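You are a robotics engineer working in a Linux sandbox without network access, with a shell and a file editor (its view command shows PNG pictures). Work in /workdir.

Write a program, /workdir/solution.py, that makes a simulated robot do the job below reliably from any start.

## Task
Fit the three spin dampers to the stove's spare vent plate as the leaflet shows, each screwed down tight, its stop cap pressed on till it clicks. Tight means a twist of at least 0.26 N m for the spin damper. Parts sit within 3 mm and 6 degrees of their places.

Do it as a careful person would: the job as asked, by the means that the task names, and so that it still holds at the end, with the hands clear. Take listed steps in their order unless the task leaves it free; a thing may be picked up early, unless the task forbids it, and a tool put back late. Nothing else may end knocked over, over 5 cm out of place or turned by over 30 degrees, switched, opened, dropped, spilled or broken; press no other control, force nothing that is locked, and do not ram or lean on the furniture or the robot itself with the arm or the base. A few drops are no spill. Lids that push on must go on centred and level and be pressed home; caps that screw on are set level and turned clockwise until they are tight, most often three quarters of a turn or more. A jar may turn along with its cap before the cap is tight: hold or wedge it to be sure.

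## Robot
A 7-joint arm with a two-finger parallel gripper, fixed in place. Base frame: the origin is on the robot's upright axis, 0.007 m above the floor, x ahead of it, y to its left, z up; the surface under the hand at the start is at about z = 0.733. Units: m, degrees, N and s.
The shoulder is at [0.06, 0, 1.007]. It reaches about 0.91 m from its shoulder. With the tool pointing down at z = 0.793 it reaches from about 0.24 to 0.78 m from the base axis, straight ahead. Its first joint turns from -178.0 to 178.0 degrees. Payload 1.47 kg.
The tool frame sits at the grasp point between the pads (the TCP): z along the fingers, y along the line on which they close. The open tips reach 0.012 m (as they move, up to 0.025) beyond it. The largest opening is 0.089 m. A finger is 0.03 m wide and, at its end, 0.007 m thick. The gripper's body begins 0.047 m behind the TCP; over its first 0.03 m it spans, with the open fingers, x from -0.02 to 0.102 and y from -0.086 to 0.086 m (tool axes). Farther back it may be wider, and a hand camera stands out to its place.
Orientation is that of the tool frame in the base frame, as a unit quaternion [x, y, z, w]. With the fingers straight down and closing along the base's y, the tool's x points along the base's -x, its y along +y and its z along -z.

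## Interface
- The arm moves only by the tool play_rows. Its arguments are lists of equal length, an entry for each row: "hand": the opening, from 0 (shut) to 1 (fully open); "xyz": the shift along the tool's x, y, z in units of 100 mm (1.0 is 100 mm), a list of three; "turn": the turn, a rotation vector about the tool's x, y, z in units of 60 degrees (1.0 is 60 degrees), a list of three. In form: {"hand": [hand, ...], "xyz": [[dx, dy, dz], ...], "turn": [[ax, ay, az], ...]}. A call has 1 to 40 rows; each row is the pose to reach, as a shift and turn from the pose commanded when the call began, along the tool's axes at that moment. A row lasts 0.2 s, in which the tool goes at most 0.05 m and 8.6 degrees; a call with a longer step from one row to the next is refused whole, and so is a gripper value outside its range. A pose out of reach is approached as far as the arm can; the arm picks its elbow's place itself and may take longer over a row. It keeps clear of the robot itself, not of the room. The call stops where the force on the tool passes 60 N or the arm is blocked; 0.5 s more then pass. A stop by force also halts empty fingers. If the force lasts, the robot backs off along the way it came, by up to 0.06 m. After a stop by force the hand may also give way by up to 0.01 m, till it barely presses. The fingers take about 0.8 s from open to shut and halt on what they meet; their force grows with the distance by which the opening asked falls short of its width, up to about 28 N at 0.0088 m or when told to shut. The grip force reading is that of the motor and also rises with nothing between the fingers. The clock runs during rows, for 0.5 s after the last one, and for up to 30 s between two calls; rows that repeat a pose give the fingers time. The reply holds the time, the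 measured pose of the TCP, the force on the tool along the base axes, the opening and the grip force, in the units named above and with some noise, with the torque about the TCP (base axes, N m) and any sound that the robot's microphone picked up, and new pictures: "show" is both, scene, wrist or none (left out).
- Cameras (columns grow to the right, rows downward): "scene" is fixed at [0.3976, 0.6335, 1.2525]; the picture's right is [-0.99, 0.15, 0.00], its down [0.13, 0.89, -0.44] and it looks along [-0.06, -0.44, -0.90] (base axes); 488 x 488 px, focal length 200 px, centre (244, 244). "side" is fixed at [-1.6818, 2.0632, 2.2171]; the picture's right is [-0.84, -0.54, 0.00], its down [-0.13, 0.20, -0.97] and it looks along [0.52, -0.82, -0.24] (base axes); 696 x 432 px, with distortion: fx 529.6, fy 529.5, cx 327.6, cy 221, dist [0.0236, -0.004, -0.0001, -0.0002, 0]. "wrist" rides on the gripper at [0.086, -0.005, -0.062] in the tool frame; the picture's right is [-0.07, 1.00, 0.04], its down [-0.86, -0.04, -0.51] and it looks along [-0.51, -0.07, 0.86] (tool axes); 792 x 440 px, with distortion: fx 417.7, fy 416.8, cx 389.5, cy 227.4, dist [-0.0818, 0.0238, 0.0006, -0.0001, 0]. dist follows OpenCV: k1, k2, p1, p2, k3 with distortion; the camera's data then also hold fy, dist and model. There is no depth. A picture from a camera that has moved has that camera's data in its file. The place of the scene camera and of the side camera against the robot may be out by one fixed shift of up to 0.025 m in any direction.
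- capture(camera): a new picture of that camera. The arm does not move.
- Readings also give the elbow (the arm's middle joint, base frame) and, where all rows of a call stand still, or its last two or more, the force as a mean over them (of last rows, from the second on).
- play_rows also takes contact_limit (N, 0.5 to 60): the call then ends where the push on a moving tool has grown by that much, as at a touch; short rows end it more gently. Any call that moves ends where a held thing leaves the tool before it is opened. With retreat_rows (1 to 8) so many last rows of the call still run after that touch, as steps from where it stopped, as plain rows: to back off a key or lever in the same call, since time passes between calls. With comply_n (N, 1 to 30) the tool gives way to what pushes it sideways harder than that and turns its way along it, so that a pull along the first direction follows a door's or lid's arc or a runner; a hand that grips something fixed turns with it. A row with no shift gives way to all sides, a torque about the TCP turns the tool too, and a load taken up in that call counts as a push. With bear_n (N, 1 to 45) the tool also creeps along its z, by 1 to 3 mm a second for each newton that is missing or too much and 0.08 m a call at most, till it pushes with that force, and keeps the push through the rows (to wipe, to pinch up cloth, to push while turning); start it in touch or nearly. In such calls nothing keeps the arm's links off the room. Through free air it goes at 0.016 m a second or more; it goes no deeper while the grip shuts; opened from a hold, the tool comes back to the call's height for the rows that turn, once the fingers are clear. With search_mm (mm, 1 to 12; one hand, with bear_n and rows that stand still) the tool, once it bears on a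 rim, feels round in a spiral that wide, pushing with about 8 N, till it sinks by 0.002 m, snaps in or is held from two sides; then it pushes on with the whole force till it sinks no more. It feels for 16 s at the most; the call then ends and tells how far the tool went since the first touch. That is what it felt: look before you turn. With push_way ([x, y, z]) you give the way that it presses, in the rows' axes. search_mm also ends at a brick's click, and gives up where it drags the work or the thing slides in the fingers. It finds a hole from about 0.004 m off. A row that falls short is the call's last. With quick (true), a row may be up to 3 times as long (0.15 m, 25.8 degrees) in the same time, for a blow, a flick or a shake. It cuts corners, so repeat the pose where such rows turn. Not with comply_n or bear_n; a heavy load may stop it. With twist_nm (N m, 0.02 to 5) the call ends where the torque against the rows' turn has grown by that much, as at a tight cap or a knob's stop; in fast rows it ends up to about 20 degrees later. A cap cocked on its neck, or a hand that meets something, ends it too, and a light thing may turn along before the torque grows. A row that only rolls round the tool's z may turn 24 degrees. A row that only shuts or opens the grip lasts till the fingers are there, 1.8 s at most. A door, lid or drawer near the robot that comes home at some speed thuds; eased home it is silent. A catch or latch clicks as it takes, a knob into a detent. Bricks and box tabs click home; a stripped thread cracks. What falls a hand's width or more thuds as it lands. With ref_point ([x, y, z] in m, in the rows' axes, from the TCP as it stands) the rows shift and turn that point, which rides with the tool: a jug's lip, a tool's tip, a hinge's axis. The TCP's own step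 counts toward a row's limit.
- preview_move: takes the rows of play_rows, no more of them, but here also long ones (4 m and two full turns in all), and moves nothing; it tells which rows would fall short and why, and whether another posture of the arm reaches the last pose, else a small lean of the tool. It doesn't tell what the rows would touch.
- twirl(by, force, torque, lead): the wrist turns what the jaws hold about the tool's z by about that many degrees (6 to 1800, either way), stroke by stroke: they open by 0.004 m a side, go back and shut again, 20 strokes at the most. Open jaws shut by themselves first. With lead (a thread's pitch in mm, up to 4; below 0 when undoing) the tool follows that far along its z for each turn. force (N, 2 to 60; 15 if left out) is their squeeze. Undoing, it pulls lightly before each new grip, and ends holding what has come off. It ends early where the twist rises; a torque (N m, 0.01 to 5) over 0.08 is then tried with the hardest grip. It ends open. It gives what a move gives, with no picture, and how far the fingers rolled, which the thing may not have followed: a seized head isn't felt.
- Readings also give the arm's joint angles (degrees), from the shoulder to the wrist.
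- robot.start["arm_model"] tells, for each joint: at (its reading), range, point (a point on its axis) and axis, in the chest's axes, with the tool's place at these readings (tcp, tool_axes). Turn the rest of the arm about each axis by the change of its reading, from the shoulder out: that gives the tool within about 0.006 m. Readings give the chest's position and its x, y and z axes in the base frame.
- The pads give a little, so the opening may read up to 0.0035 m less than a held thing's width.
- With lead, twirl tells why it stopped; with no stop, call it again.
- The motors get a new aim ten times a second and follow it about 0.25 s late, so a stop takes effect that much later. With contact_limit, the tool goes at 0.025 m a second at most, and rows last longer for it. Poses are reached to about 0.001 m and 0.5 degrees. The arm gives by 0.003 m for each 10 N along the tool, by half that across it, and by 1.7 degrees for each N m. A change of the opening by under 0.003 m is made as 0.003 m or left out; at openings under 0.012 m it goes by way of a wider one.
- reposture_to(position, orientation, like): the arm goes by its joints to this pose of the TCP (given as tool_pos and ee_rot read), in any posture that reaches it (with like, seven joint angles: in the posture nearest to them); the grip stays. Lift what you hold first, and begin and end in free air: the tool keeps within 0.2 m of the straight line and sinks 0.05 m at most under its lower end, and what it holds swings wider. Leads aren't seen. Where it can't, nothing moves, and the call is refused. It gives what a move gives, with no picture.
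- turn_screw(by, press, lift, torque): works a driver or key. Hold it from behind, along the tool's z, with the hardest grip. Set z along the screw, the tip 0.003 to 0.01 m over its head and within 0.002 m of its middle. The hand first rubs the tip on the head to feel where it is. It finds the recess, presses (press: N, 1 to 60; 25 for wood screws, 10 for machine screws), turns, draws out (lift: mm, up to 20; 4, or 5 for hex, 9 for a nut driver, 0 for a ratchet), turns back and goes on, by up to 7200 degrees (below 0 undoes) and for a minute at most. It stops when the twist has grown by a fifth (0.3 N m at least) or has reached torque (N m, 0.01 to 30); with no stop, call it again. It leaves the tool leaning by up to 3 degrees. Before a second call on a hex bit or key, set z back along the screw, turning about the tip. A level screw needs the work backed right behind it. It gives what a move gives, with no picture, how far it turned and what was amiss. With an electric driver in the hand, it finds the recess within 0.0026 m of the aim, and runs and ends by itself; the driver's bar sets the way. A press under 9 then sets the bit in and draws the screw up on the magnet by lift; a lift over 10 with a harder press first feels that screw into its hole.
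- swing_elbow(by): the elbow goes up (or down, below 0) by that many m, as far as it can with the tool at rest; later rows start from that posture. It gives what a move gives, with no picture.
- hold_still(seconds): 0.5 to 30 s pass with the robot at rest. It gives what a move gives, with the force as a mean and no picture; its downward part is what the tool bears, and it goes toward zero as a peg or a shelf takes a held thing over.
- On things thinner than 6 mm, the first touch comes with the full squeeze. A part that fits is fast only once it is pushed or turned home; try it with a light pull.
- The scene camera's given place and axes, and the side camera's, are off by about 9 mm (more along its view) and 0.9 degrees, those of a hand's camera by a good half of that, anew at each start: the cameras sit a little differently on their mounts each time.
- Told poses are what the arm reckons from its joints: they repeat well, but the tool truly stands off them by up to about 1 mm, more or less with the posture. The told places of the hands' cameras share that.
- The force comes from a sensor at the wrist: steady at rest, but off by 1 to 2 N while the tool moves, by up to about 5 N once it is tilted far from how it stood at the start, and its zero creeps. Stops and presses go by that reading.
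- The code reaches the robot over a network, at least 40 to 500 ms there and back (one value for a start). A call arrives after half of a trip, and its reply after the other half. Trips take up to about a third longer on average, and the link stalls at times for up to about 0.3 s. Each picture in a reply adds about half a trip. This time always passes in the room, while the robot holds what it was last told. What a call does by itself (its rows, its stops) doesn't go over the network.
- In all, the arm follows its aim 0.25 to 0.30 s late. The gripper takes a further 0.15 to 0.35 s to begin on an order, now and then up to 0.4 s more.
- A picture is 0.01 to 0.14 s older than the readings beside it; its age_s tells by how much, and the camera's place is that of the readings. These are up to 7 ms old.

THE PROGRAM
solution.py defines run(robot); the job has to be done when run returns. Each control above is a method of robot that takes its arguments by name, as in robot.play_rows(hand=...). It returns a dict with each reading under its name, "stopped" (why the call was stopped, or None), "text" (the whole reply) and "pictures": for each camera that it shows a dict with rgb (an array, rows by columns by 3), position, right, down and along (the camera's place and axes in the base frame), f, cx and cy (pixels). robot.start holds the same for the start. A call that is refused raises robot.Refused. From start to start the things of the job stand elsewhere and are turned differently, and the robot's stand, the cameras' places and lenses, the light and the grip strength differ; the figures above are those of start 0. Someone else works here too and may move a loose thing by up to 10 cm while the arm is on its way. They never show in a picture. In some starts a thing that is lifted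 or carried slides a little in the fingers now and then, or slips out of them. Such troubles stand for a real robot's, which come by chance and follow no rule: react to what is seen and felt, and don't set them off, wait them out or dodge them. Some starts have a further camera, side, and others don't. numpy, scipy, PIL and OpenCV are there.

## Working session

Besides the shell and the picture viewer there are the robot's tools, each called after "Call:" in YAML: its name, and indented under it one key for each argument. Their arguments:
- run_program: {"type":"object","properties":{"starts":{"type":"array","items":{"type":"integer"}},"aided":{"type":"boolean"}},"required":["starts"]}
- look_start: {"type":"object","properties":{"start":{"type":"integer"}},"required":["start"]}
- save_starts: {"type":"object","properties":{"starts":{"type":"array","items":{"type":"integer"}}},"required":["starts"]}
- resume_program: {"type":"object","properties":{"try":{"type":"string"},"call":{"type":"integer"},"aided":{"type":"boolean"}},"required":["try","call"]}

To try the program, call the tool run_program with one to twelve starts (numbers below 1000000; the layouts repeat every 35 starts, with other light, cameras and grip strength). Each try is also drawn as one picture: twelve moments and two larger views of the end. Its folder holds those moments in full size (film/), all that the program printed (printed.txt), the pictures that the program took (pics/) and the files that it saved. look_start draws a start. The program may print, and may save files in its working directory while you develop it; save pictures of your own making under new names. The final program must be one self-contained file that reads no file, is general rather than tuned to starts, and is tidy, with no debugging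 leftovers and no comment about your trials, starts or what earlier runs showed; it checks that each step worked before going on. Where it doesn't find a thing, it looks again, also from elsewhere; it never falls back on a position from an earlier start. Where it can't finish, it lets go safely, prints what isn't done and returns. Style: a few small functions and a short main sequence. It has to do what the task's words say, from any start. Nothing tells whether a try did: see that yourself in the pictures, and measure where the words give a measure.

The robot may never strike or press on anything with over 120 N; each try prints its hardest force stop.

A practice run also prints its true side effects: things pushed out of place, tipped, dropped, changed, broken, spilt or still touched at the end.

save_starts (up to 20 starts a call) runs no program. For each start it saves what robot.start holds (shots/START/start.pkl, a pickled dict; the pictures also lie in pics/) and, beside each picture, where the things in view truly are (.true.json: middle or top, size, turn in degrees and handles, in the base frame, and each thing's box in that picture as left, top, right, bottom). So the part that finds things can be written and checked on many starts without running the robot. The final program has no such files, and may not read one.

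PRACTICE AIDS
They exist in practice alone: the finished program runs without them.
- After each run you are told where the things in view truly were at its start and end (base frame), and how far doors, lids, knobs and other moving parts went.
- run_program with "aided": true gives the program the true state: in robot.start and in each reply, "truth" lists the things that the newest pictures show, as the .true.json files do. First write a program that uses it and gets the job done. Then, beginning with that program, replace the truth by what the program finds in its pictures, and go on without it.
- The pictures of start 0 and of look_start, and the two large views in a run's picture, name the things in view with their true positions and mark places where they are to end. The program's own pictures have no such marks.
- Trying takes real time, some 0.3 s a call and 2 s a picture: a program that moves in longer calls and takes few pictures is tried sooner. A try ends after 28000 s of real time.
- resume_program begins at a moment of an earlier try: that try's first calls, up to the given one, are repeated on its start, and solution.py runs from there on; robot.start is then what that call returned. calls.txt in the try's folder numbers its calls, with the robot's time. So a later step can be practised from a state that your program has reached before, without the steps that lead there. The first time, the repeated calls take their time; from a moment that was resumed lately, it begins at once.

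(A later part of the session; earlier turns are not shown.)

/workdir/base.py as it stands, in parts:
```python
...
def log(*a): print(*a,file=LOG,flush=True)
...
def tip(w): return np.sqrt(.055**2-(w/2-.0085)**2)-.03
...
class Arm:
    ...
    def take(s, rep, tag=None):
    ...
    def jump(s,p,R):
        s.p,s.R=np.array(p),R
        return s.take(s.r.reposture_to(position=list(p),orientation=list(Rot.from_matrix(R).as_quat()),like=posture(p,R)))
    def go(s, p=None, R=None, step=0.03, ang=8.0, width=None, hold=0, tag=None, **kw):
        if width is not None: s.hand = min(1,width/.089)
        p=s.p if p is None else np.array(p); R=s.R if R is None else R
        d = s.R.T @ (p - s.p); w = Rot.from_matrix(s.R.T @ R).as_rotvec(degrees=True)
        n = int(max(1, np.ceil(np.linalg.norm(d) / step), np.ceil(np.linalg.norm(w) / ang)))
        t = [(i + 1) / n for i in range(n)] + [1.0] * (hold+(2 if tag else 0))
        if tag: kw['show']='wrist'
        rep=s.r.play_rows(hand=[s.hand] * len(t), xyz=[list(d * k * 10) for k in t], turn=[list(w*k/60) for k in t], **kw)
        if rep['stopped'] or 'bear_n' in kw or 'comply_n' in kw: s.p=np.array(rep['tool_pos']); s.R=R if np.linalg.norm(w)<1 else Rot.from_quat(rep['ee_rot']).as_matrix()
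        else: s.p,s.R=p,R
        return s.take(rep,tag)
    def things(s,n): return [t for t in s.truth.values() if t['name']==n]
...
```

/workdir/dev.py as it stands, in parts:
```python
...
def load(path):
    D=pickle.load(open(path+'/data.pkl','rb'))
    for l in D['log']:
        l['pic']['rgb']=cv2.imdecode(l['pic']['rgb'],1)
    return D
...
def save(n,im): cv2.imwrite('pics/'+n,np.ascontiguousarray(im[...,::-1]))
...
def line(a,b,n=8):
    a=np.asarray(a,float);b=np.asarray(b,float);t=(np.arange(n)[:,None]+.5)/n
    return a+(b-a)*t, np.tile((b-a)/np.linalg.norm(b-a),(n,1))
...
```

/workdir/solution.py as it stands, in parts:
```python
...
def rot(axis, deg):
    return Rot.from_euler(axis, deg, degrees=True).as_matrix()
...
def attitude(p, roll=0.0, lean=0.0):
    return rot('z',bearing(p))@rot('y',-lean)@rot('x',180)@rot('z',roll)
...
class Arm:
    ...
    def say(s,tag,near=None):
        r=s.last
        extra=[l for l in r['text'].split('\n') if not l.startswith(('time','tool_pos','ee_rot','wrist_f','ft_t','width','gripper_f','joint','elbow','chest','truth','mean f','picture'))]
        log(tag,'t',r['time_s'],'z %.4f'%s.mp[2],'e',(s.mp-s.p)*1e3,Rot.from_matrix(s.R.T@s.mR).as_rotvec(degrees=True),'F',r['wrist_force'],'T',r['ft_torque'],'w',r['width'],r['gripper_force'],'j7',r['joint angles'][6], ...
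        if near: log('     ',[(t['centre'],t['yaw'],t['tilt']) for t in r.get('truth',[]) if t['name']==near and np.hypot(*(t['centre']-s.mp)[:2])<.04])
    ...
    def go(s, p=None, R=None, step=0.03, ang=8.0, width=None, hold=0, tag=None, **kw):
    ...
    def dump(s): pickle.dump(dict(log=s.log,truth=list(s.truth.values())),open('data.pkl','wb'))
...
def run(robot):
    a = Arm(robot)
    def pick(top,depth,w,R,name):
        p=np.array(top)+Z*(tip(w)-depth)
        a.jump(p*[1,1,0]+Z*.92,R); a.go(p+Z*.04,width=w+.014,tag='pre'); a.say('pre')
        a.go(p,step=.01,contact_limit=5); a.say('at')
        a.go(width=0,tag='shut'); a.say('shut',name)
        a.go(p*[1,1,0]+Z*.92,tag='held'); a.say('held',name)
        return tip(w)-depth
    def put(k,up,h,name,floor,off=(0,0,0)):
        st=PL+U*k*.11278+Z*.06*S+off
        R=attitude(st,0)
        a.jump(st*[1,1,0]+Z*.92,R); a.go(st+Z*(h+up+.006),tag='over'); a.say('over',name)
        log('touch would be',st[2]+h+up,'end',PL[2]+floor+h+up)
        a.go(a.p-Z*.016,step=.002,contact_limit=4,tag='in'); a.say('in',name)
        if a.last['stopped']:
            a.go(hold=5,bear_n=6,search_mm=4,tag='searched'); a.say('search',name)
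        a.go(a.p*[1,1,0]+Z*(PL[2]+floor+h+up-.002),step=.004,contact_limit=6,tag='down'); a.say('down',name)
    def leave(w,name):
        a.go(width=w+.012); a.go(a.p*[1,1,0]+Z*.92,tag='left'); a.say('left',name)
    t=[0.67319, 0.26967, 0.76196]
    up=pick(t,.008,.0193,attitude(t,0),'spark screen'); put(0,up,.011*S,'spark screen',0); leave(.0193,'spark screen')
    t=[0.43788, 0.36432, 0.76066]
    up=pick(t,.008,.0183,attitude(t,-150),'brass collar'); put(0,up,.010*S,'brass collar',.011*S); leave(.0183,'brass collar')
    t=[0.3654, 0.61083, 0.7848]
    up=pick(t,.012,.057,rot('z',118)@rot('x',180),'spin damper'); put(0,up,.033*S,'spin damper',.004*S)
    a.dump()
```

```bash
cd /workdir; d=$(ls -d runs/* | tail -1); cat $d/log.txt; tail -3 $d/calls.txt | cut -c1-200; cat > sheet.py <<'E'
import sys
from dev import *
def sheet(path,sel=None,box=(200,100,600,440),n=4,k=1.0,out='a.png'):
    L=load(path)['log']; ims=[]
    for i,l in enumerate(L):
        if sel and not sel(i,l['tag']): continue
        im=(255*(l['pic']['rgb'][box[1]:box[3],box[0]:box[2]]/255)**.7).astype(np.uint8)
        im=cv2.resize(im,None,fx=k,fy=k,interpolation=cv2.INTER_AREA if k<1 else cv2.INTER_CUBIC)
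        cv2.putText(im,f'{i} {l["tag"]}',(3,14),0,.5,(255,255,0),1); ims.append(im)
    while len(ims)%n: ims.append(ims[0]*0)
    save(out,np.vstack([np.hstack(ims[i:i+n]) for i in range(0,len(ims),n)]))
E
python3 -c "
from sheet import *
sheet('$d',lambda i,t:t not in('shut','in','held'),k=.8)"
```

```text
pre t 5.2 z 0.8184 e [ 0.01  0.03 -0.55] [ 0.02 -0.11  0.09] F [0.0, 0.0, 0.1] T [0.0, 0.0, 0.01] w 0.0336 0.1 j7 0.1 []
at t 7.5 z 0.7786 e [ 0.01 -0.37 -0.35] [ 0.02 -0.11  0.09] F [0.0, 0.0, 0.1] T [0.0, -0.01, 0.01] w 0.0336 0.0 j7 0.1 []
shut t 9.1 z 0.7787 e [ 0.01 -0.37 -0.25] [ 0.   -0.    0.09] F [0.0, 0.2, 0.1] T [-0.03, 0.0, 0.0] w 0.0191 27.7 j7 0.1 []
      [([0.673, 0.27, 0.756], -110.0, 0)]
held t 11.2 z 0.9203 e [0.41 0.13 0.3 ] [ 0.   -0.    0.09] F [0.1, -0.2, -1.0] T [0.02, 0.02, 0.01] w 0.0191 27.7 j7 0.2 []
      [([0.674, 0.27, 0.897], -110.0, 0)]
over t 13.8 z 0.8771 e [ 0.16  0.12 -0.13] [ 0.   -0.    0.05] F [0.0, 0.0, -0.8] T [0.0, 0.01, 0.0] w 0.0191 27.8 j7 0.2 []
      [([0.516, 0.44, 0.854], -90.0, 0)]
touch would be 0.8712290759583856 end 0.8067830759583856
in t 16.7 z 0.8609 e [ 0.06  0.02 -0.33] [ 0.   -0.    0.05] F [-0.1, 0.0, -0.9] T [-0.01, -0.02, 0.0] w 0.0191 28.5 j7 0.2 []
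      [([0.516, 0.44, 0.838], -90.0, 0)]
down t 20.8 z 0.8068 e [0.56 0.72 2.02] [-0.04  0.11  0.05] F [-0.2, 0.2, 2.7] T [-0.11, -0.06, 0.0] w 0.0191 28.2 j7 0.4 []
      [([0.517, 0.441, 0.783], -90.0, 0)]
left t 23.9 z 0.9203 e [-0.24 -0.38  0.3 ] [-0.04  0.11  0.05] F [-0.1, -0.2, -0.2] T [0.02, -0.02, 0.0] w 0.0316 0.1 j7 0.5 []
      [([0.517, 0.441, 0.783], -90.0, 0)]
pre t 29.6 z 0.8175 e [-0.48 -0.32 -0.16] [ 0.13 -0.1  -0.06] F [0.0, -0.1, -0.1] T [0.02, 0.0, 0.0] w 0.0316 0.0 j7 -148.9 []
at t 31.9 z 0.7776 e [-0.18  0.18 -0.06] [ 0.13 -0.1   0.06] F [0.0, -0.1, -0.2] T [0.01, 0.01, 0.01] w 0.0316 0.1 j7 -148.4 []
shut t 33.5 z 0.7777 e [-0.08  0.28  0.04] [ 0.13 -0.1   0.06] F [0.0, 0.1, 0.1] T [0.0, 0.0, 0.0] w 0.018 28.0 j7 -148.4 []
      [([0.438, 0.365, 0.755], 57.0, 0)]
held t 35.6 z 0.9200 e [-0.08  0.18  0.  ] [ 0.13 -0.1  -0.06] F [-0.1, -0.1, -0.3] T [0.01, -0.02, 0.0] w 0.018 27.8 j7 -148.9 []
      [([0.438, 0.364, 0.897], 57.0, 0)]
over t 40.8 z 0.8758 e [ 0.06 -0.08 -0.36] [ 0.    0.   -0.06] F [-0.3, 0.0, -0.3] T [-0.01, -0.05, 0.0] w 0.018 27.5 j7 -0.6 []
      [([0.516, 0.44, 0.853], -93.0, 0)]
touch would be 0.8701631589567853 end 0.8175322589567853
in t 43.7 z 0.8603 e [-0.04 -0.08  0.14] [ 0.    0.   -0.06] F [-0.2, -0.1, -0.3] T [0.01, -0.02, 0.02] w 0.018 28.1 j7 -0.6 []
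      [([0.516, 0.44, 0.837], -93.0, 0)]
down t 47.1 z 0.8176 e [0.66 0.42 2.07] [-0.04  0.11 -0.06] F [-0.8, -0.8, 3.2] T [-0.01, 0.0, 0.0] w 0.018 27.9 j7 -0.6 []
      [([0.517, 0.441, 0.795], -93.0, 0)]
left t 50.2 z 0.9201 e [-0.24 -0.08  0.1 ] [-0.04  0.11 -0.06] F [-0.2, -0.1, -0.3] T [0.02, -0.03, 0.0] w 0.0304 0.1 j7 -0.3 []
      [([0.517, 0.44, 0.795], -93.0, 0)]
pre t 53.8 z 0.8335 e [-0.6  -0.03 -0.53] [-0.06 -0.1  -0.15] F [-0.1, 0.1, -0.1] T [-0.02, -0.02, 0.0] w 0.0705 0.0 j7 -54.0 []
at t 56.1 z 0.7935 e [ 0.5  -0.33 -0.53] [-0.06 -0.1  -0.15] F [0.0, -0.1, 0.0] T [0.01, -0.01, 0.01] w 0.0705 0.1 j7 -54.9 []
shut t 58.2 z 0.7936 e [ 0.3  -0.33 -0.43] [-0.06 -0.1  -0.15] F [-0.4, -0.8, 0.1] T [0.06, -0.05, 0.0] w 0.058 28.0 j7 -54.9 []
      [([0.366, 0.611, 0.767], 118.0, 0)]
held t 60.5 z 0.9201 e [0. 0. 0.] [-0.1   0.06 -0.15] F [-0.1, -0.3, -0.5] T [0.03, -0.01, 0.0] w 0.0299 2.2 j7 -54.5 ['heard: thud', 'stopped in row 7: the held thing left the tool; the commanded pose is now the measured one']
      [([0.365, 0.612, 0.767], 118.0, 0)]
over t 63.7 z 0.8928 e [ 0.26 -0.08 -0.31] [ 0.    0.   -0.16] F [-0.1, -0.3, -0.2] T [0.04, -0.02, 0.0] w 0.0 23.0 j7 -0.4 []
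      []
touch would be 0.887106053829798 end 0.826956453829798
in t 66.6 z 0.8772 e [0.56 0.12 0.09] [ 0.    0.   -0.16] F [0.1, -0.2, -0.1] T [0.01, 0.02, 0.0] w 0.0 22.5 j7 -0.4 []
      []
down t 68.4 z 0.8667 e [0. 0. 0.] [ 0.    0.   -0.16] F [-0.4, -0.5, 0.6] T [-0.02, -0.03, 0.0] w 0.0 22.6 j7 -0.3 ["stopped in row 6: the force on the tool changed by as much as was asked; the commanded pose now lies on the row's line, as far along as the tool got"]
      []
29 63.7 s play_rows
30 66.6 s play_rows
31 68.4 s play_rows
```

View /workdir/pics/a.png

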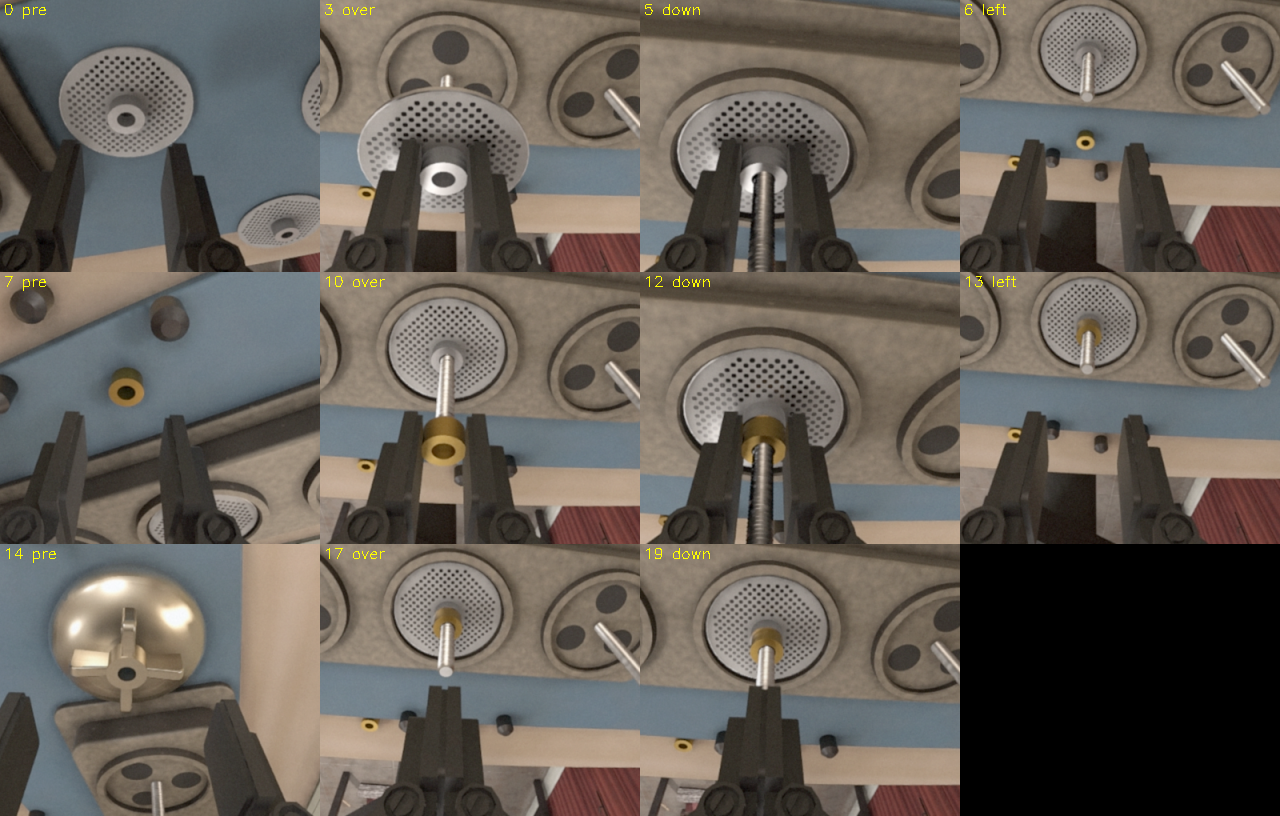

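```bash
cd /workdir; python3 - <<'E'
s=open('solution.py').read()
i=s.index("    t=[0.67319"); 
s=s[:i]+'''    t=[0.3648, 0.6118, 0.7848]
    up=pick(t,.012,.057,rot('z',118)@rot('x',180),'spin damper'); put(0,up,.033*S,'spin damper',.004*S)
    a.dump()
'''
s=s.replace("""        if a.last['stopped']:
            a.go(hold=5""","""        if a.last['stopped']:
            return
            a.go(hold=5""")
open('solution.py','w').write(s)
E
```

```text
(no output)
```

Call:
resume_program:
  try: "006_start2"
  call: 27
  aided: true

```text
start 2: the program ran to its end; ended at 79 s after 9 calls; force stops 0; side effects: dp bell1 is still touched; picture: runs/007_start2/film.png
truly, at the start (base frame, m): vent plate middle [0.516, 0.44, 0.796], turned -48.0 degrees; spark screen middle [0.626, 0.107, 0.756], turned 106.0 degrees; spark screen middle [0.673, 0.269, 0.756], turned -110.0 degrees; brass collar middle [0.35, 0.39, 0.744], turned -10.0 degrees; spark screen middle [0.746, 0.155, 0.756], turned 15.0 degrees; brass collar middle [0.438, 0.364, 0.755], turned 57.0 degrees; spin damper middle [0.207, 0.527, 0.763], turned 36.0 degrees; stop cap middle [0.394, 0.372, 0.759], turned -173.0 degrees; spin damper middle [0.366, 0.611, 0.767], turned 118.0 degrees; stop cap middle [0.462, 0.299, 0.759], turned 45.0 degrees; spin damper middle [0.271, 0.684, 0.767], turned 132.0 degrees; stop cap middle [0.409, 0.309, 0.747], turned 62.0 degrees; damper parts board middle [0.488, 0.415, 0.744], turned -48.0 degrees; damper leaflet middle [0.714, 0.604, 0.871], turned -51.0 degrees
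truly, at the end (base frame, m): vent plate middle [0.516, 0.44, 0.796], turned -48.0 degrees; spark screen middle [0.626, 0.107, 0.756], turned 106.0 degrees; spark screen middle [0.517, 0.441, 0.783], turned -90.0 degrees; spark screen middle [0.746, 0.155, 0.756], turned 15.0 degrees; spin damper middle [0.207, 0.527, 0.763], turned 36.0 degrees; stop cap middle [0.394, 0.372, 0.759], turned -173.0 degrees; spin damper middle [0.516, 0.44, 0.811], turned 44.0 degrees; stop cap middle [0.462, 0.299, 0.759], turned 45.0 degrees; spin damper middle [0.271, 0.684, 0.767], turned 132.0 degrees; stop cap middle [0.409, 0.309, 0.747], turned 62.0 degrees; damper parts board middle [0.488, 0.415, 0.744], turned -48.0 degrees; damper leaflet middle [0.714, 0.604, 0.871], turned -51.0 degrees; brown mailer front wall middle [0.492, 0.441, 0.47], turned to 0.0 degrees (shut 90.0, open 0.0); brown mailer right front ear middle [0.479, 0.335, 0.47], turned to -0.0 degrees (shut 90.0, open 0.0); brown mailer right outer wall middle [0.553, 0.318, 0.47], turned to -0.0 degrees (shut 90.0, open 0.0); brown mailer right inner wall middle [0.545, 0.261, 0.47], turned to 0.0 degrees (shut 90.0, open 0.0)
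truly, parts that move: brown mailer right inner wall turns from 90 (shut) to 0 (open) degrees: 0 at the start, 0 to 0 on the way, 0 at the end; brown mailer front wall turns from 90 (shut) to 0 (open) degrees: 0 at the start, 0 to 0 on the way, 0 at the end; brown mailer right front ear turns from 90 (shut) to 0 (open) degrees: -0 at the start, -0 to -0 on the way, -0 at the end; brown mailer right outer wall turns from 90 (shut) to 0 (open) degrees: -0 at the start, -0 to -0 on the way, -0 at the end
```

```bash
cd /workdir; d=$(ls -d runs/* | tail -1); cat $d/log.txt; tail -3 $d/calls.txt | cut -c1-200
```

```text
pre t 63.0 z 0.8339 e [ 0.   -0.5  -0.13] [-0.06 -0.1  -0.15] F [-0.1, 0.1, -0.1] T [-0.01, 0.0, 0.01] w 0.0713 0.1 j7 -54.1 []
at t 65.2 z 0.7932 e [-0.1  -0.4  -0.83] [-0.06 -0.1  -0.15] F [-0.1, -0.1, -0.1] T [0.01, -0.01, 0.0] w 0.0713 0.0 j7 -53.9 []
shut t 67.4 z 0.7936 e [ 0.   -0.4  -0.43] [-0.06 -0.1  -0.15] F [0.1, 0.3, 0.0] T [0.1, -0.05, -0.01] w 0.058 27.5 j7 -53.9 []
      [([0.365, 0.612, 0.767], 118.0, 0)]
held t 69.5 z 0.9201 e [ 0.  -0.2  0.1] [-0.06 -0.1  -0.15] F [0.1, -0.2, -2.7] T [0.03, 0.01, 0.0] w 0.058 28.3 j7 -53.8 []
      [([0.365, 0.612, 0.894], 118.0, 0)]
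over t 72.6 z 0.8925 e [-0.54 -0.18 -0.61] [-0.17 -0.19 -0.16] F [-0.2, 0.0, -2.6] T [0.0, -0.03, 0.0] w 0.058 28.4 j7 -0.1 []
      [([0.516, 0.44, 0.866], 44.0, 0)]
touch would be 0.887106053829798 end 0.826956453829798
in t 75.5 z 0.8771 e [ 0.16  0.32 -0.01] [-0.17 -0.19 -0.16] F [-0.2, 0.0, -2.6] T [-0.01, -0.04, 0.01] w 0.058 28.1 j7 -0.1 []
      [([0.517, 0.441, 0.851], 44.0, 0)]
down t 78.6 z 0.8374 e [0. 0. 0.] [-0.17 -0.19 -0.16] F [0.4, 0.0, -2.5] T [0.05, 0.1, 0.0] w 0.058 28.0 j7 -0.1 ["stopped in row 12: the force on the tool changed by as much as was asked; the commanded pose now lies on the row's line, as far along as the tool got"]
      [([0.516, 0.44, 0.811], 44.0, 0)]
34 72.6 s play_rows
35 75.5 s play_rows
36 78.6 s play_rows
```

```bash
cd /workdir; python3 - <<'E'
s=open('solution.py').read()
i=s.index("    t=[0.3648"); 
s=s[:i]+'''    a.hand=0
    a.R=attitude(a.p,0)
    done=False
    for stroke in range(7):
        for i in range(2 if stroke==0 else 4):
            a.go(R=a.R@rot('z',45),ang=8,bear_n=6,twist_nm=0.33); a.say('turn','spin damper')
            a.R=rot('z',np.degrees(np.arctan2(a.R[1,0],a.R[0,0])))@rot('x',180)
            if a.last['stopped']: done=True; break
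        if done: break
        a.go(width=.07); 
        a.go(R=a.R@rot('z',-90),ang=20);a.go(R=a.R@rot('z',-90),ang=20)
        a.go(width=0); a.say('regrip','spin damper')
    a.go(hold=3,tag='tight'); a.say('tight','spin damper')
    for i in range(4):
        a.go(R=a.R@rot('z',1),hold=2); a.say('more','spin damper')
        if abs(a.last['ft_torque'][2])>.3: break
    leave(.058,'spin damper')
    t=[0.46216, 0.29884, 0.76759]
    up=pick(t,.008,.017,attitude(t,90),'stop cap'); put(0,up,.017*S,'stop cap',.040*S)
    a.dump()
'''
open('solution.py','w').write(s)
E
```

```text
(no output)
```

Call:
resume_program:
  try: "007_start2"
  call: 36
  aided: true

```text
start 2: the program ran to its end; ended at 207 s after 70 calls; force stops 0; side effects: the hand isn't clear of dp plate; picture: runs/008_start2/film.png
truly, at the start (base frame, m): vent plate middle [0.516, 0.44, 0.796], turned -48.0 degrees; spark screen middle [0.626, 0.107, 0.756], turned 106.0 degrees; spark screen middle [0.673, 0.269, 0.756], turned -110.0 degrees; brass collar middle [0.35, 0.39, 0.744], turned -10.0 degrees; spark screen middle [0.746, 0.155, 0.756], turned 15.0 degrees; brass collar middle [0.438, 0.364, 0.755], turned 57.0 degrees; spin damper middle [0.207, 0.527, 0.763], turned 36.0 degrees; stop cap middle [0.394, 0.372, 0.759], turned -173.0 degrees; spin damper middle [0.366, 0.611, 0.767], turned 118.0 degrees; stop cap middle [0.462, 0.299, 0.759], turned 45.0 degrees; spin damper middle [0.271, 0.684, 0.767], turned 132.0 degrees; stop cap middle [0.409, 0.309, 0.747], turned 62.0 degrees; damper parts board middle [0.488, 0.415, 0.744], turned -48.0 degrees; damper leaflet middle [0.714, 0.604, 0.871], turned -51.0 degrees
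truly, at the end (base frame, m): vent plate middle [0.52, 0.445, 0.796], turned -49.0 degrees; spark screen middle [0.626, 0.107, 0.756], turned 106.0 degrees; spark screen middle [0.521, 0.445, 0.783], turned -80.0 degrees; brass collar middle [0.35, 0.39, 0.744], turned -10.0 degrees; spark screen middle [0.746, 0.155, 0.756], turned 15.0 degrees; brass collar middle [0.521, 0.445, 0.795], turned -84.0 degrees; spin damper middle [0.207, 0.527, 0.763], turned 36.0 degrees; stop cap middle [0.394, 0.372, 0.759], turned -173.0 degrees; spin damper middle [0.469, 0.355, 0.767], turned -142.0 degrees; spin damper middle [0.271, 0.684, 0.767], turned 132.0 degrees; damper parts board middle [0.489, 0.415, 0.744], turned -48.0 degrees; damper leaflet middle [0.714, 0.604, 0.871], turned -51.0 degrees; brown mailer front wall middle [0.492, 0.441, 0.47], turned to 0.0 degrees (shut 90.0, open 0.0); brown mailer right front ear middle [0.479, 0.335, 0.47], turned to -0.0 degrees (shut 90.0, open 0.0); brown mailer right outer wall middle [0.553, 0.318, 0.47], turned to -0.0 degrees (shut 90.0, open 0.0); brown mailer right inner wall middle [0.545, 0.261, 0.47], turned to 0.0 degrees (shut 90.0, open 0.0)
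truly, parts that move: brown mailer front wall turns from 90 (shut) to 0 (open) degrees: 0 at the start, 0 to 0 on the way, 0 at the end; brown mailer right front ear turns from 90 (shut) to 0 (open) degrees: -0 at the start, -0 to -0 on the way, -0 at the end; brown mailer right outer wall turns from 90 (shut) to 0 (open) degrees: -0 at the start, -0 to -0 on the way, -0 at the end; brown mailer right inner wall turns from 90 (shut) to 0 (open) degrees: 0 at the start, 0 to 0 on the way, 0 at the end
```

```bash
cd /workdir; d=$(ls -d runs/* | tail -1); cat $d/log.txt | sed -E 's/ e \[[^]]*\] \[[^]]*\]//'; tail -1 $d/calls.txt | cut -c1-200
```

```text
turn t 78.7 z 0.8713 F [0.4, 0.1, 4.2] T [-0.04, -0.03, 0.0] w 0.058 27.4 j7 42.1 []
      [([0.514, 0.441, 0.844], -1.0, 0)]
turn t 80.5 z 0.8713 F [0.0, 0.1, 3.3] T [-0.02, -0.01, 0.01] w 0.058 27.8 j7 84.1 []
      [([0.515, 0.444, 0.844], -46.0, 0)]
regrip t 87.7 z 0.8807 F [0.1, 0.0, 1.9] T [0.01, 0.0, 0.0] w 0.0 22.2 j7 -82.4 ['stopped in row 1: the held thing left the tool; the commanded pose is now the measured one']
      [([0.496, 0.433, 0.826], 42.0, 53)]
turn t 89.5 z 0.8807 F [-0.9, 0.6, 5.8] T [0.05, -0.01, 0.0] w 0.0 22.2 j7 -40.5 []
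      [([0.496, 0.434, 0.826], 40.0, 54)]
turn t 91.4 z 0.8808 F [-0.8, -0.4, 6.1] T [0.05, -0.03, 0.03] w 0.0 23.0 j7 1.3 []
      [([0.496, 0.435, 0.826], 39.0, 54)]
turn t 93.2 z 0.8811 F [1.8, 0.9, 5.5] T [0.04, -0.08, 0.03] w 0.0 22.9 j7 43.6 []
      [([0.496, 0.435, 0.826], 38.0, 54)]
turn t 95.0 z 0.8818 F [3.0, 0.9, 4.9] T [0.0, -0.12, 0.03] w 0.0 22.6 j7 85.3 []
      [([0.496, 0.434, 0.826], 36.0, 55)]
regrip t 102.0 z 0.8763 F [0.1, 0.1, -0.2] T [-0.01, 0.01, 0.0] w 0.0 21.5 j7 -81.5 []
      []
turn t 103.8 z 0.8666 F [1.8, -0.7, 5.6] T [0.05, -0.04, 0.04] w 0.0 21.9 j7 -39.3 []
      []
turn t 105.6 z 0.8668 F [1.1, -3.4, 8.1] T [-0.1, 0.03, 0.04] w 0.0 21.9 j7 2.5 []
      []
turn t 107.5 z 0.8669 F [0.7, -3.9, 5.8] T [-0.08, 0.01, 0.02] w 0.0 21.7 j7 44.4 []
      []
turn t 109.3 z 0.8667 F [-0.5, -1.8, 6.0] T [-0.01, 0.03, 0.05] w 0.0 21.8 j7 86.5 []
      []
regrip t 116.7 z 0.8627 F [-2.3, -1.9, 0.0] T [-0.03, 0.03, 0.0] w 0.0081 28.0 j7 -80.3 []
      []
turn t 118.9 z 0.8623 F [-5.2, -3.9, 6.0] T [-0.09, 0.11, 0.05] w 0.0081 28.0 j7 -38.9 []
      []
turn t 120.7 z 0.8622 F [-3.9, -0.2, 5.3] T [-0.01, 0.09, 0.12] w 0.0081 27.4 j7 2.7 []
      []
turn t 122.5 z 0.8617 F [-0.2, 1.4, 5.1] T [0.05, 0.0, 0.04] w 0.0081 27.7 j7 44.6 []
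      []
turn t 124.4 z 0.8612 F [-1.9, -1.7, 5.4] T [-0.06, 0.04, 0.13] w 0.0081 27.7 j7 86.4 []
      []
regrip t 131.8 z 0.8556 F [1.9, 1.6, 0.0] T [0.02, 0.02, -0.01] w 0.0084 27.8 j7 -79.7 []
      []
turn t 134.0 z 0.8551 F [-2.9, -2.4, 5.1] T [-0.01, 0.11, 0.04] w 0.0081 28.3 j7 -37.9 []
      []
turn t 135.8 z 0.8546 F [-4.5, -0.5, 5.8] T [0.02, 0.14, 0.09] w 0.0081 27.8 j7 3.7 []
      []
turn t 137.7 z 0.8544 F [-1.0, 1.5, 6.0] T [-0.05, 0.0, 0.04] w 0.0081 27.5 j7 45.7 []
      []
turn t 139.5 z 0.8538 F [-1.1, -0.5, 6.2] T [-0.15, 0.09, 0.11] w 0.0081 28.1 j7 87.0 []
      []
regrip t 146.8 z 0.8488 F [0.7, 0.4, -0.3] T [-0.04, 0.06, 0.0] w 0.0081 27.8 j7 -79.0 []
      []
turn t 149.0 z 0.8484 F [-3.3, -2.1, 5.0] T [-0.09, 0.17, 0.04] w 0.0081 27.6 j7 -37.5 []
      []
turn t 150.8 z 0.8480 F [-2.5, 1.2, 4.3] T [0.0, 0.05, 0.11] w 0.0081 27.5 j7 4.1 []
      []
turn t 152.7 z 0.8476 F [-0.5, 1.6, 4.2] T [-0.04, -0.04, 0.03] w 0.0081 27.5 j7 46.0 []
      []
turn t 154.7 z 0.8471 F [-2.9, -1.0, 7.8] T [-0.26, 0.15, 0.09] w 0.0081 27.8 j7 87.3 []
      []
regrip t 162.2 z 0.8425 F [1.5, 1.8, -0.1] T [-0.13, 0.09, 0.0] w 0.0084 28.2 j7 -78.5 []
      []
turn t 164.4 z 0.8420 F [-5.6, -4.6, 6.4] T [-0.18, 0.22, 0.05] w 0.0081 27.7 j7 -37.1 []
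      []
turn t 166.2 z 0.8419 F [-3.8, -0.4, 6.1] T [-0.04, 0.09, 0.11] w 0.0081 28.1 j7 4.3 []
      []
turn t 168.1 z 0.8417 F [-1.5, 2.4, 5.8] T [-0.11, -0.04, 0.03] w 0.0081 27.7 j7 46.0 []
      []
turn t 170.3 z 0.8414 F [-2.7, -0.3, 7.2] T [-0.41, 0.18, 0.11] w 0.0081 27.4 j7 87.4 []
      []
regrip t 177.3 z 0.8368 F [1.6, 1.8, -0.3] T [-0.12, 0.11, 0.0] w 0.0081 26.9 j7 -78.3 []
      []
tight t 179.1 z 0.8368 F [1.8, 1.8, 0.0] T [-0.15, 0.11, 0.01] w 0.0081 27.4 j7 -78.3 []
      []
more t 180.4 z 0.8368 F [1.1, 1.5, 0.0] T [-0.24, 0.11, 0.09] w 0.0081 28.2 j7 -77.4 []
      []
more t 181.6 z 0.8368 F [1.6, 2.0, 0.1] T [-0.4, 0.07, 0.12] w 0.0081 27.6 j7 -76.3 []
      []
more t 182.8 z 0.8368 F [1.4, 2.0, 0.0] T [-0.38, 0.07, 0.11] w 0.0081 27.9 j7 -75.5 []
      []
more t 184.1 z 0.8367 F [1.7, 2.2, 0.1] T [-0.42, 0.09, 0.12] w 0.0081 28.3 j7 -74.3 []
      []
left t 187.3 z 0.9154 F [-0.1, 0.0, -0.3] T [-0.01, -0.03, 0.0] w 0.0699 0.0 j7 -76.0 []
      []
pre t 193.2 z 0.8247 F [0.1, 0.0, -0.3] T [-0.01, 0.0, 0.0] w 0.0313 0.1 j7 90.8 []
at t 195.0 z 0.8101 F [0.0, 0.5, 1.0] T [0.06, -0.03, 0.0] w 0.0313 0.1 j7 90.8 ["stopped in row 4: the force on the tool changed by as much as was asked; the commanded pose now lies on the row's line, as far along as the tool got"]
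shut t 196.6 z 0.8091 F [-0.2, -0.3, 0.2] T [0.0, 0.01, 0.0] w 0.0 20.9 j7 90.8 []
      [([0.462, 0.299, 0.759], 45.0, 0)]
held t 198.5 z 0.9194 F [0.0, 0.2, -0.2] T [-0.03, -0.02, 0.0] w 0.0 20.3 j7 90.3 []
      [([0.462, 0.299, 0.759], 45.0, 0)]
over t 202.5 z 0.8838 F [-0.1, 0.0, 0.0] T [-0.01, -0.02, 0.01] w 0.0 20.7 j7 -0.1 []
      []
touch would be 0.8776857 end 0.8562037
in t 205.4 z 0.8677 F [-0.1, -0.1, 0.0] T [0.01, -0.02, 0.0] w 0.0 20.4 j7 -0.1 []
      []
down t 206.8 z 0.8664 F [-0.3, -0.3, 0.2] T [0.02, -0.03, 0.0] w 0.0 20.8 j7 -0.1 ["stopped in row 4: the force on the tool changed by as much as was asked; the commanded pose now lies on the row's line, as far along as the tool got"]
      []
106 206.8 s play_rows
```

```bash
cd /workdir
cat base.py > solution.py; cat >> solution.py <<'E'
S=1.0741
PL=np.array([0.51614, 0.44038, 0.77798]); U=np.array([np.cos(-0.84125),np.sin(-0.84125),0]); W=np.cross(Z,U)
def run(robot):
    a = Arm(robot)
    def pick(name,near,depth,w,roll):
      for _ in range(3):
        a.jump(np.array([*near,.92]),attitude(near,0)); r=a.go(width=.089,show='wrist')
        t=min([t for t in r['truth'] if t['name']==name],key=lambda t:np.hypot(*np.subtract(t['centre'][:2],near)))
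        p=np.array([*t['centre'][:2],t['foot_top_z'][1]])+Z*(tip(w)-depth)
        if _==0: p[:2]=near
        a.jump(p*[1,1,0]+Z*.92,attitude(p,roll) if roll is not None else rot('z',t['yaw'])@rot('x',180)); a.go(p+Z*.02,width=w+.014)
        a.go(p,step=.01,contact_limit=5); a.go(width=0); q=a.mR.T@(p-a.mp); q[1]=0
        a.go(p*[1,1,0]+Z*.92)
        if a.last['width']>w-.004 and not a.last['stopped']: return tip(w)-depth,q
        log('slip')
      raise SystemExit
    def put(up,q,h,bore,name,floor,offs):
        st=PL+Z*.06*S; R=attitude(st,0); top=st+Z*(h+up-bore)
        def off(): return (R.T@(a.mp-st)+q)[:2]*1e3
        a.jump(st*[1,1,0]+Z*.92,R)
        for o in offs:
            a.go(a.p*[1,1,0]+Z*(top[2]+.008))
            a.go(top+Z*.004+R@[o[0]/1e3,o[1]/1e3,0],R); o0=off()
            a.go(a.p-Z*.010,step=.002,contact_limit=4); log(name,o,o0,off(),'depth %.1f'%((top[2]-a.mp[2])*1e3),bool(a.last['stopped']),a.last['wrist_force'])
            if a.last['stopped'] and top[2]-a.mp[2]<.002:
                t=a.last['time_s']; a.go(hold=2,bear_n=6,search_mm=4); log('   search %.1fs'%(a.last['time_s']-t),off(),'depth %.1f'%((top[2]-a.mp[2])*1e3),a.last['wrist_force'],a.last['text'].split('\n')[-1][:130])
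        if top[2]-a.mp[2]<.002: a.dump(); raise SystemExit
        a.go(a.p*[1,1,0]+Z*(PL[2]+floor+h+up-.002),step=.004,contact_limit=6,tag='down'); a.say('down',name)
    def leave(w,name):
        a.go(width=w+.012); a.go(a.p*[1,1,0]+Z*.92,tag='left'); a.say('left',name)
    up,q=pick('spark screen',[0.67319, 0.26967],.007,.0193,0); put(up,q,.011*S,0,'spark screen',0,[(1,0),(0,-2),(0,0)]); leave(.0193,'spark screen')
    up,q=pick('brass collar',[0.43788, 0.36432],.007,.0183,-150); put(up,q,.010*S,0,'brass collar',.011*S,[(0,1),(-1,0),(2,0),(0,0)]); leave(.0183,'brass collar')
    up,q=pick('spin damper',[0.3654, 0.61083],.012,.057,None); put(up,q,.033*S,.015*S,'spin damper',.004*S,[(1,0),(0,1),(-1,0),(0,-2),(0,0)])
    done=False
    for stroke in range(8):
        for i in range(1 if stroke==0 else 2):
            a.go(R=a.R@rot('z',90),ang=8,bear_n=5,twist_nm=0.33); r=a.last; log('turn',r['tool_pos'],r['wrist_force'],r['ft_torque'],r['width'],r['stopped'],r.get('heard'))
            if a.last['stopped']: done=True; break
        if done: break
        a.go(width=.07); 
        a.go(R=a.R@rot('z',-90),ang=20);a.go(R=a.R@rot('z',-90),ang=20)
        a.go(width=0)
    a.go(hold=3,tag='tight'); a.say('tight','spin damper')
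    a.dump()
E
```

```text
(no output)
```

Call:
run_program:
  starts: [2]
  aided: true

```text
start 2: the program ran to its end; ended at 226 s after 118 calls; force stops 0; side effects: dp bell1 is still touched; picture: runs/009_start2/film.png
truly, at the start (base frame, m): vent plate middle [0.516, 0.44, 0.796], turned -48.0 degrees; spark screen middle [0.626, 0.107, 0.756], turned 106.0 degrees; spark screen middle [0.673, 0.269, 0.756], turned -110.0 degrees; brass collar middle [0.35, 0.39, 0.744], turned -10.0 degrees; spark screen middle [0.746, 0.155, 0.756], turned 15.0 degrees; brass collar middle [0.438, 0.364, 0.755], turned 57.0 degrees; spin damper middle [0.207, 0.527, 0.763], turned 36.0 degrees; stop cap middle [0.394, 0.372, 0.759], turned -173.0 degrees; spin damper middle [0.366, 0.611, 0.767], turned 118.0 degrees; stop cap middle [0.462, 0.299, 0.759], turned 45.0 degrees; spin damper middle [0.271, 0.684, 0.767], turned 132.0 degrees; stop cap middle [0.409, 0.309, 0.747], turned 62.0 degrees; damper parts board middle [0.488, 0.415, 0.744], turned -48.0 degrees; damper leaflet middle [0.714, 0.604, 0.871], turned -51.0 degrees
truly, at the end (base frame, m): vent plate middle [0.517, 0.441, 0.796], turned -49.0 degrees; spark screen middle [0.626, 0.107, 0.756], turned 106.0 degrees; spark screen middle [0.517, 0.441, 0.783], turned -91.0 degrees; spark screen middle [0.746, 0.155, 0.756], turned 15.0 degrees; spin damper middle [0.207, 0.527, 0.763], turned 36.0 degrees; stop cap middle [0.394, 0.372, 0.759], turned -173.0 degrees; spin damper middle [0.517, 0.441, 0.806], turned 136.0 degrees; stop cap middle [0.462, 0.299, 0.759], turned 45.0 degrees; spin damper middle [0.271, 0.684, 0.767], turned 132.0 degrees; stop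 cap middle [0.409, 0.309, 0.747], turned 62.0 degrees; damper parts board middle [0.488, 0.415, 0.744], turned -48.0 degrees; damper leaflet middle [0.714, 0.604, 0.871], turned -51.0 degrees; brown mailer front wall middle [0.492, 0.441, 0.47], turned to 0.0 degrees (shut 90.0, open 0.0); brown mailer right front ear middle [0.479, 0.335, 0.47], turned to -0.0 degrees (shut 90.0, open 0.0); brown mailer right outer wall middle [0.553, 0.318, 0.47], turned to -0.0 degrees (shut 90.0, open 0.0); brown mailer right inner wall middle [0.545, 0.261, 0.47], turned to 0.0 degrees (shut 90.0, open 0.0)
truly, parts that move: brown mailer right inner wall turns from 90 (shut) to 0 (open) degrees: 0 at the start, 0 to 0 on the way, 0 at the end; brown mailer front wall turns from 90 (shut) to 0 (open) degrees: 0 at the start, 0 to 0 on the way, 0 at the end; brown mailer right front ear turns from 90 (shut) to 0 (open) degrees: -0 at the start, -0 to -0 on the way, -0 at the end; brown mailer right outer wall turns from 90 (shut) to 0 (open) degrees: -0 at the start, -0 to -0 on the way, -0 at the end
```

```bash
cd /workdir; d=$(ls -d runs/* | tail -1); cat $d/log.txt | sed -E 's/ e \[[^]]*\] \[[^]]*\]//'; tail -1 $d/calls.txt | cut -c1-200
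```

```text
spark screen (1, 0) [1.05 0.15] [ 0.62 -0.13] depth 6.1 False [0.2, 0.1, -0.6]
spark screen (0, -2) [ 0.02 -2.24] [ 0.44 -2.1 ] depth 1.1 True [0.0, 0.0, 0.3]
   search 8.1s [0.63 0.3 ] depth 65.5 [-0.2, -0.2, 0.2] stopped in row 3: it sank and bears again, or is held from two sides; the commanded pose is now the measured one
spark screen (0, 0) [-0.72  0.11] [-0.3  -0.04] depth 6.6 False [-0.2, -0.1, -0.7]
down t 36.1 z 0.8066 F [0.3, 0.0, 1.6] T [0.07, 0.05, -0.01] w 0.0191 28.1 j7 0.5 []
      [([0.516, 0.441, 0.783], -90.0, 0)]
left t 39.1 z 0.9205 F [-0.2, 0.0, -0.1] T [0.0, -0.03, 0.0] w 0.0316 0.1 j7 0.5 []
      [([0.516, 0.441, 0.783], -90.0, 0)]
brass collar (0, 1) [-0.21  1.52] [-0.15  1.02] depth 6.1 False [0.0, 0.1, -0.3]
brass collar (-1, 0) [-0.6  -0.39] [-0.66  0.39] depth 6.4 False [0.0, -0.1, -0.2]
brass collar (2, 0) [2.39 0.69] [ 2.59 -0.23] depth 0.8 True [0.0, -0.2, 0.5]
   search 6.3s [ 0.82 -0.41] depth 53.2 [-0.3, -0.5, 0.4] stopped in row 3: it sank and bears again, or is held from two sides; the commanded pose is now the measured one
brass collar (0, 0) [ 0.03 -0.61] [-0.09  0.38] depth 7.1 False [-0.1, -0.1, -0.2]
down t 80.2 z 0.8179 F [0.2, 0.2, 2.5] T [-0.02, 0.01, 0.01] w 0.018 27.9 j7 -0.7 []
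      [([0.517, 0.44, 0.795], -93.0, 0)]
left t 83.5 z 0.9197 F [0.1, -0.1, -0.4] T [0.0, 0.02, 0.0] w 0.0304 0.1 j7 -0.4 []
      [([0.517, 0.44, 0.795], -93.0, 0)]
spin damper (1, 0) [1.79 0.5 ] [1.01 0.3 ] depth 6.0 False [0.0, -0.2, -2.6]
spin damper (0, 1) [0.32 1.02] [0.52 0.66] depth 6.5 False [-0.1, -0.3, -2.6]
spin damper (-1, 0) [-1.03  0.55] [-0.27 -0.39] depth 6.5 False [-0.1, -0.3, -2.9]
spin damper (0, -2) [ 0.12 -2.09] [ 0.05 -2.02] depth 0.2 True [-0.1, -0.4, -1.7]
   search 6.2s [0.37 0.1 ] depth 33.2 [0.7, 0.0, -1.8] stopped in row 3: it sank and bears again, or is held from two sides; the commanded pose is now the measured one
spin damper (0, 0) [ 0.22 -0.32] [ 0.23 -0.04] depth 6.1 False [0.0, -0.2, -2.5]
down t 123.2 z 0.8381 F [0.4, 0.1, -2.0] T [0.11, -0.04, -0.02] w 0.058 27.5 j7 0.2 ["stopped in row 9: the force on the tool changed by as much as was asked; the commanded pose now lies on the row's line, as far along as the tool got"]
      [([0.517, 0.441, 0.811], 44.0, 0)]
turn [0.5166, 0.4406, 0.8377] [-0.3, -0.4, 3.0] [-0.1, 0.14, 0.03] 0.058 None None
turn [0.5163, 0.4406, 0.8346] [-2.0, -1.5, 4.5] [-0.29, -0.08, 0.03] 0.058 None None
turn [0.5166, 0.4406, 0.8343] [-0.1, 0.2, 3.7] [-0.37, 0.29, 0.02] 0.058 None None
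turn [0.5166, 0.4405, 0.8321] [-1.4, -0.8, 3.7] [-0.04, 0.01, 0.04] 0.058 None None
turn [0.5162, 0.4406, 0.8317] [-0.1, 0.4, 4.7] [-0.29, 0.43, 0.04] 0.058 None None
turn [0.5171, 0.4411, 0.8315] [0.2, -0.1, 3.8] [-0.12, 0.09, 0.03] 0.058 None None
turn [0.5169, 0.4402, 0.8314] [2.8, 0.8, 2.5] [-0.27, 0.39, 0.03] 0.058 None None
turn [0.5168, 0.441, 0.831] [-0.8, -0.8, 5.1] [-0.11, 0.12, 0.02] 0.058 None None
turn [0.517, 0.4406, 0.8306] [0.5, 0.1, 4.4] [-0.12, 0.16, 0.03] 0.058 None None
turn [0.517, 0.4409, 0.8305] [-0.5, -0.8, 4.7] [-0.13, 0.09, 0.03] 0.058 None None
turn [0.5169, 0.4405, 0.83] [1.4, 1.1, 4.4] [-0.41, 0.52, 0.02] 0.058 None None
turn [0.5171, 0.4411, 0.8296] [-0.1, -1.2, 4.7] [-0.1, 0.12, 0.04] 0.058 None None
turn [0.5169, 0.4407, 0.8293] [0.0, -0.9, 5.8] [-0.39, 0.44, 0.02] 0.058 None None
turn [0.5174, 0.4414, 0.8288] [-0.7, -0.6, 5.1] [-0.11, 0.13, 0.04] 0.058 None None
turn [0.5173, 0.4407, 0.8286] [1.0, -0.5, 5.3] [-0.43, 0.52, 0.03] 0.058 None None
tight t 225.6 z 0.8286 F [1.6, 2.2, 3.4] T [-0.3, 0.1, 0.0] w 0.058 27.0 j7 -77.8 []
      [([0.517, 0.441, 0.806], 136.0, 0)]
118 225.6 s play_rows
```

```bash
cd /workdir
python3 - <<'E'
b=open('base.py').read()
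i=b.index("        if rep['stopped'] or 'bear_n'"); j=b.index("        return s.take(rep,tag)")
b2=b[:i]+'''        mp,mR=np.array(rep['tool_pos']),Rot.from_quat(rep['ee_rot']).as_matrix()
        if 'measured one' in rep['text']: s.p,s.R=mp,mR
        elif rep['stopped']:
            way=np.r_[d,w*.002]; got=np.r_[s.R.T@(mp-s.p),Rot.from_matrix(s.R.T@mR).as_rotvec(degrees=True)*.002]; k=way@got/(way@way)
            s.p,s.R=s.p+s.R@d*k,s.R@Rot.from_rotvec(w*k,degrees=True).as_matrix()
        else: s.p,s.R=p,R
'''+b[j:]
open('base.py','w').write(b2)
s=open('solution.py').read().replace(b,b2)
s=s.replace("[(1,0),(0,-2),(0,0)]","[(0,0)]").replace("[(0,1),(-1,0),(2,0),(0,0)]","[(0,0)]").replace("[(1,0),(0,1),(-1,0),(0,-2),(0,0)]","[(0,0)]")
s=s[:s.index("    done=False")]+'''    done=False; n=0
    def note(t): r=a.last; log(t,r['time_s'],r['tool_pos'][2],'%.1f'%np.degrees(np.arctan2(a.mR[1,0],a.mR[0,0])),r['wrist_force'],r['ft_torque'],r['width'],r['stopped'] or '',r.get('heard',''))
    a.go(a.p-Z*.001)
    for stroke in range(14):
        for i in range(1 if stroke==0 else 2):
            a.go(a.p-Z*.00135/4,R=a.R@rot('z',90),ang=5,twist_nm=0.1); n+=1
            if a.last['stopped']: done=True; break
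        note(n)
        if done: break
        a.go(width=.07); 
        a.go(R=a.R@rot('z',-90),ang=20);a.go(R=a.R@rot('z',-90),ang=20)
        a.go(width=0)
    a.go(hold=3,tag='tight'); a.say('tight','spin damper')
    for i in range(30):
        a.go(R=a.R@rot('z',2),hold=2); note('more')
        if abs(a.last['ft_torque'][2])>.4: break
    leave(.058,'spin damper')
    up,q=pick('stop cap',[0.46216, 0.29884],.011,.017,90)
    st=PL+Z*.06*S; R=attitude(st,0); top=st+Z*(.017*S+up); log('touch',top[2])
    a.jump(st*[1,1,0]+Z*.92,R); a.go(top+Z*.004,tag='over')
    a.go(a.p-Z*.02,step=.002,contact_limit=4); note('cap')
    for i in range(16):
        a.go(a.p-Z*.0012,hold=2); note('press')
        if a.last['wrist_force'][2]>25: break
    a.go(tag='pressed')
    a.go(a.p*[1,1,0]+Z*a.mp[2]); leave(.017,'stop cap')
    a.dump()
'''
open('solution.py','w').write(s)
E
```

```text
(no output)
```

Call:
run_program:
  starts: [2]
  aided: true

```text
start 2: the program ran to its end; ended at 329 s after 162 calls; force stops 0; side effects: none; picture: runs/010_start2/film.png
truly, at the start (base frame, m): vent plate middle [0.516, 0.44, 0.796], turned -48.0 degrees; spark screen middle [0.626, 0.107, 0.756], turned 106.0 degrees; spark screen middle [0.673, 0.269, 0.756], turned -110.0 degrees; brass collar middle [0.35, 0.39, 0.744], turned -10.0 degrees; spark screen middle [0.746, 0.155, 0.756], turned 15.0 degrees; brass collar middle [0.438, 0.364, 0.755], turned 57.0 degrees; spin damper middle [0.207, 0.527, 0.763], turned 36.0 degrees; stop cap middle [0.394, 0.372, 0.759], turned -173.0 degrees; spin damper middle [0.366, 0.611, 0.767], turned 118.0 degrees; stop cap middle [0.462, 0.299, 0.759], turned 45.0 degrees; spin damper middle [0.271, 0.684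, 0.767], turned 132.0 degrees; stop cap middle [0.409, 0.309, 0.747], turned 62.0 degrees; damper parts board middle [0.488, 0.415, 0.744], turned -48.0 degrees; damper leaflet middle [0.714, 0.604, 0.871], turned -51.0 degrees
truly, at the end (base frame, m): vent plate middle [0.517, 0.441, 0.796], turned -48.0 degrees; spark screen middle [0.626, 0.107, 0.756], turned 106.0 degrees; spark screen middle [0.517, 0.441, 0.783], turned -90.0 degrees; brass collar middle [0.35, 0.39, 0.744], turned -10.0 degrees; spark screen middle [0.746, 0.156, 0.756], turned 15.0 degrees; spin damper middle [0.207, 0.527, 0.763], turned 36.0 degrees; stop cap middle [0.394, 0.372, 0.759], turned -173.0 degrees; spin damper middle [0.517, 0.441, 0.803], turned -164.0 degrees; stop cap middle [0.517, 0.441, 0.842], turned 144.0 degrees; spin damper middle [0.271, 0.684, 0.767], turned 132.0 degrees; stop cap middle [0.409, 0.309, 0.747], turned 62.0 degrees; damper parts board middle [0.489, 0.416, 0.744], turned -48.0 degrees; damper leaflet middle [0.714, 0.604, 0.871], turned -51.0 degrees
truly, parts that move: brown mailer right inner wall turns from 90 (shut) to 0 (open) degrees: 0 at the start, 0 to 0 on the way, 0 at the end; brown mailer front wall turns from 90 (shut) to 0 (open) degrees: 0 at the start, 0 to 0 on the way, 0 at the end; brown mailer right front ear turns from 90 (shut) to 0 (open) degrees: -0 at the start, -0 to -0 on the way, -0 at the end; brown mailer right outer wall turns from 90 (shut) to 0 (open) degrees: -0 at the start, -0 to -0 on the way, -0 at the end
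```

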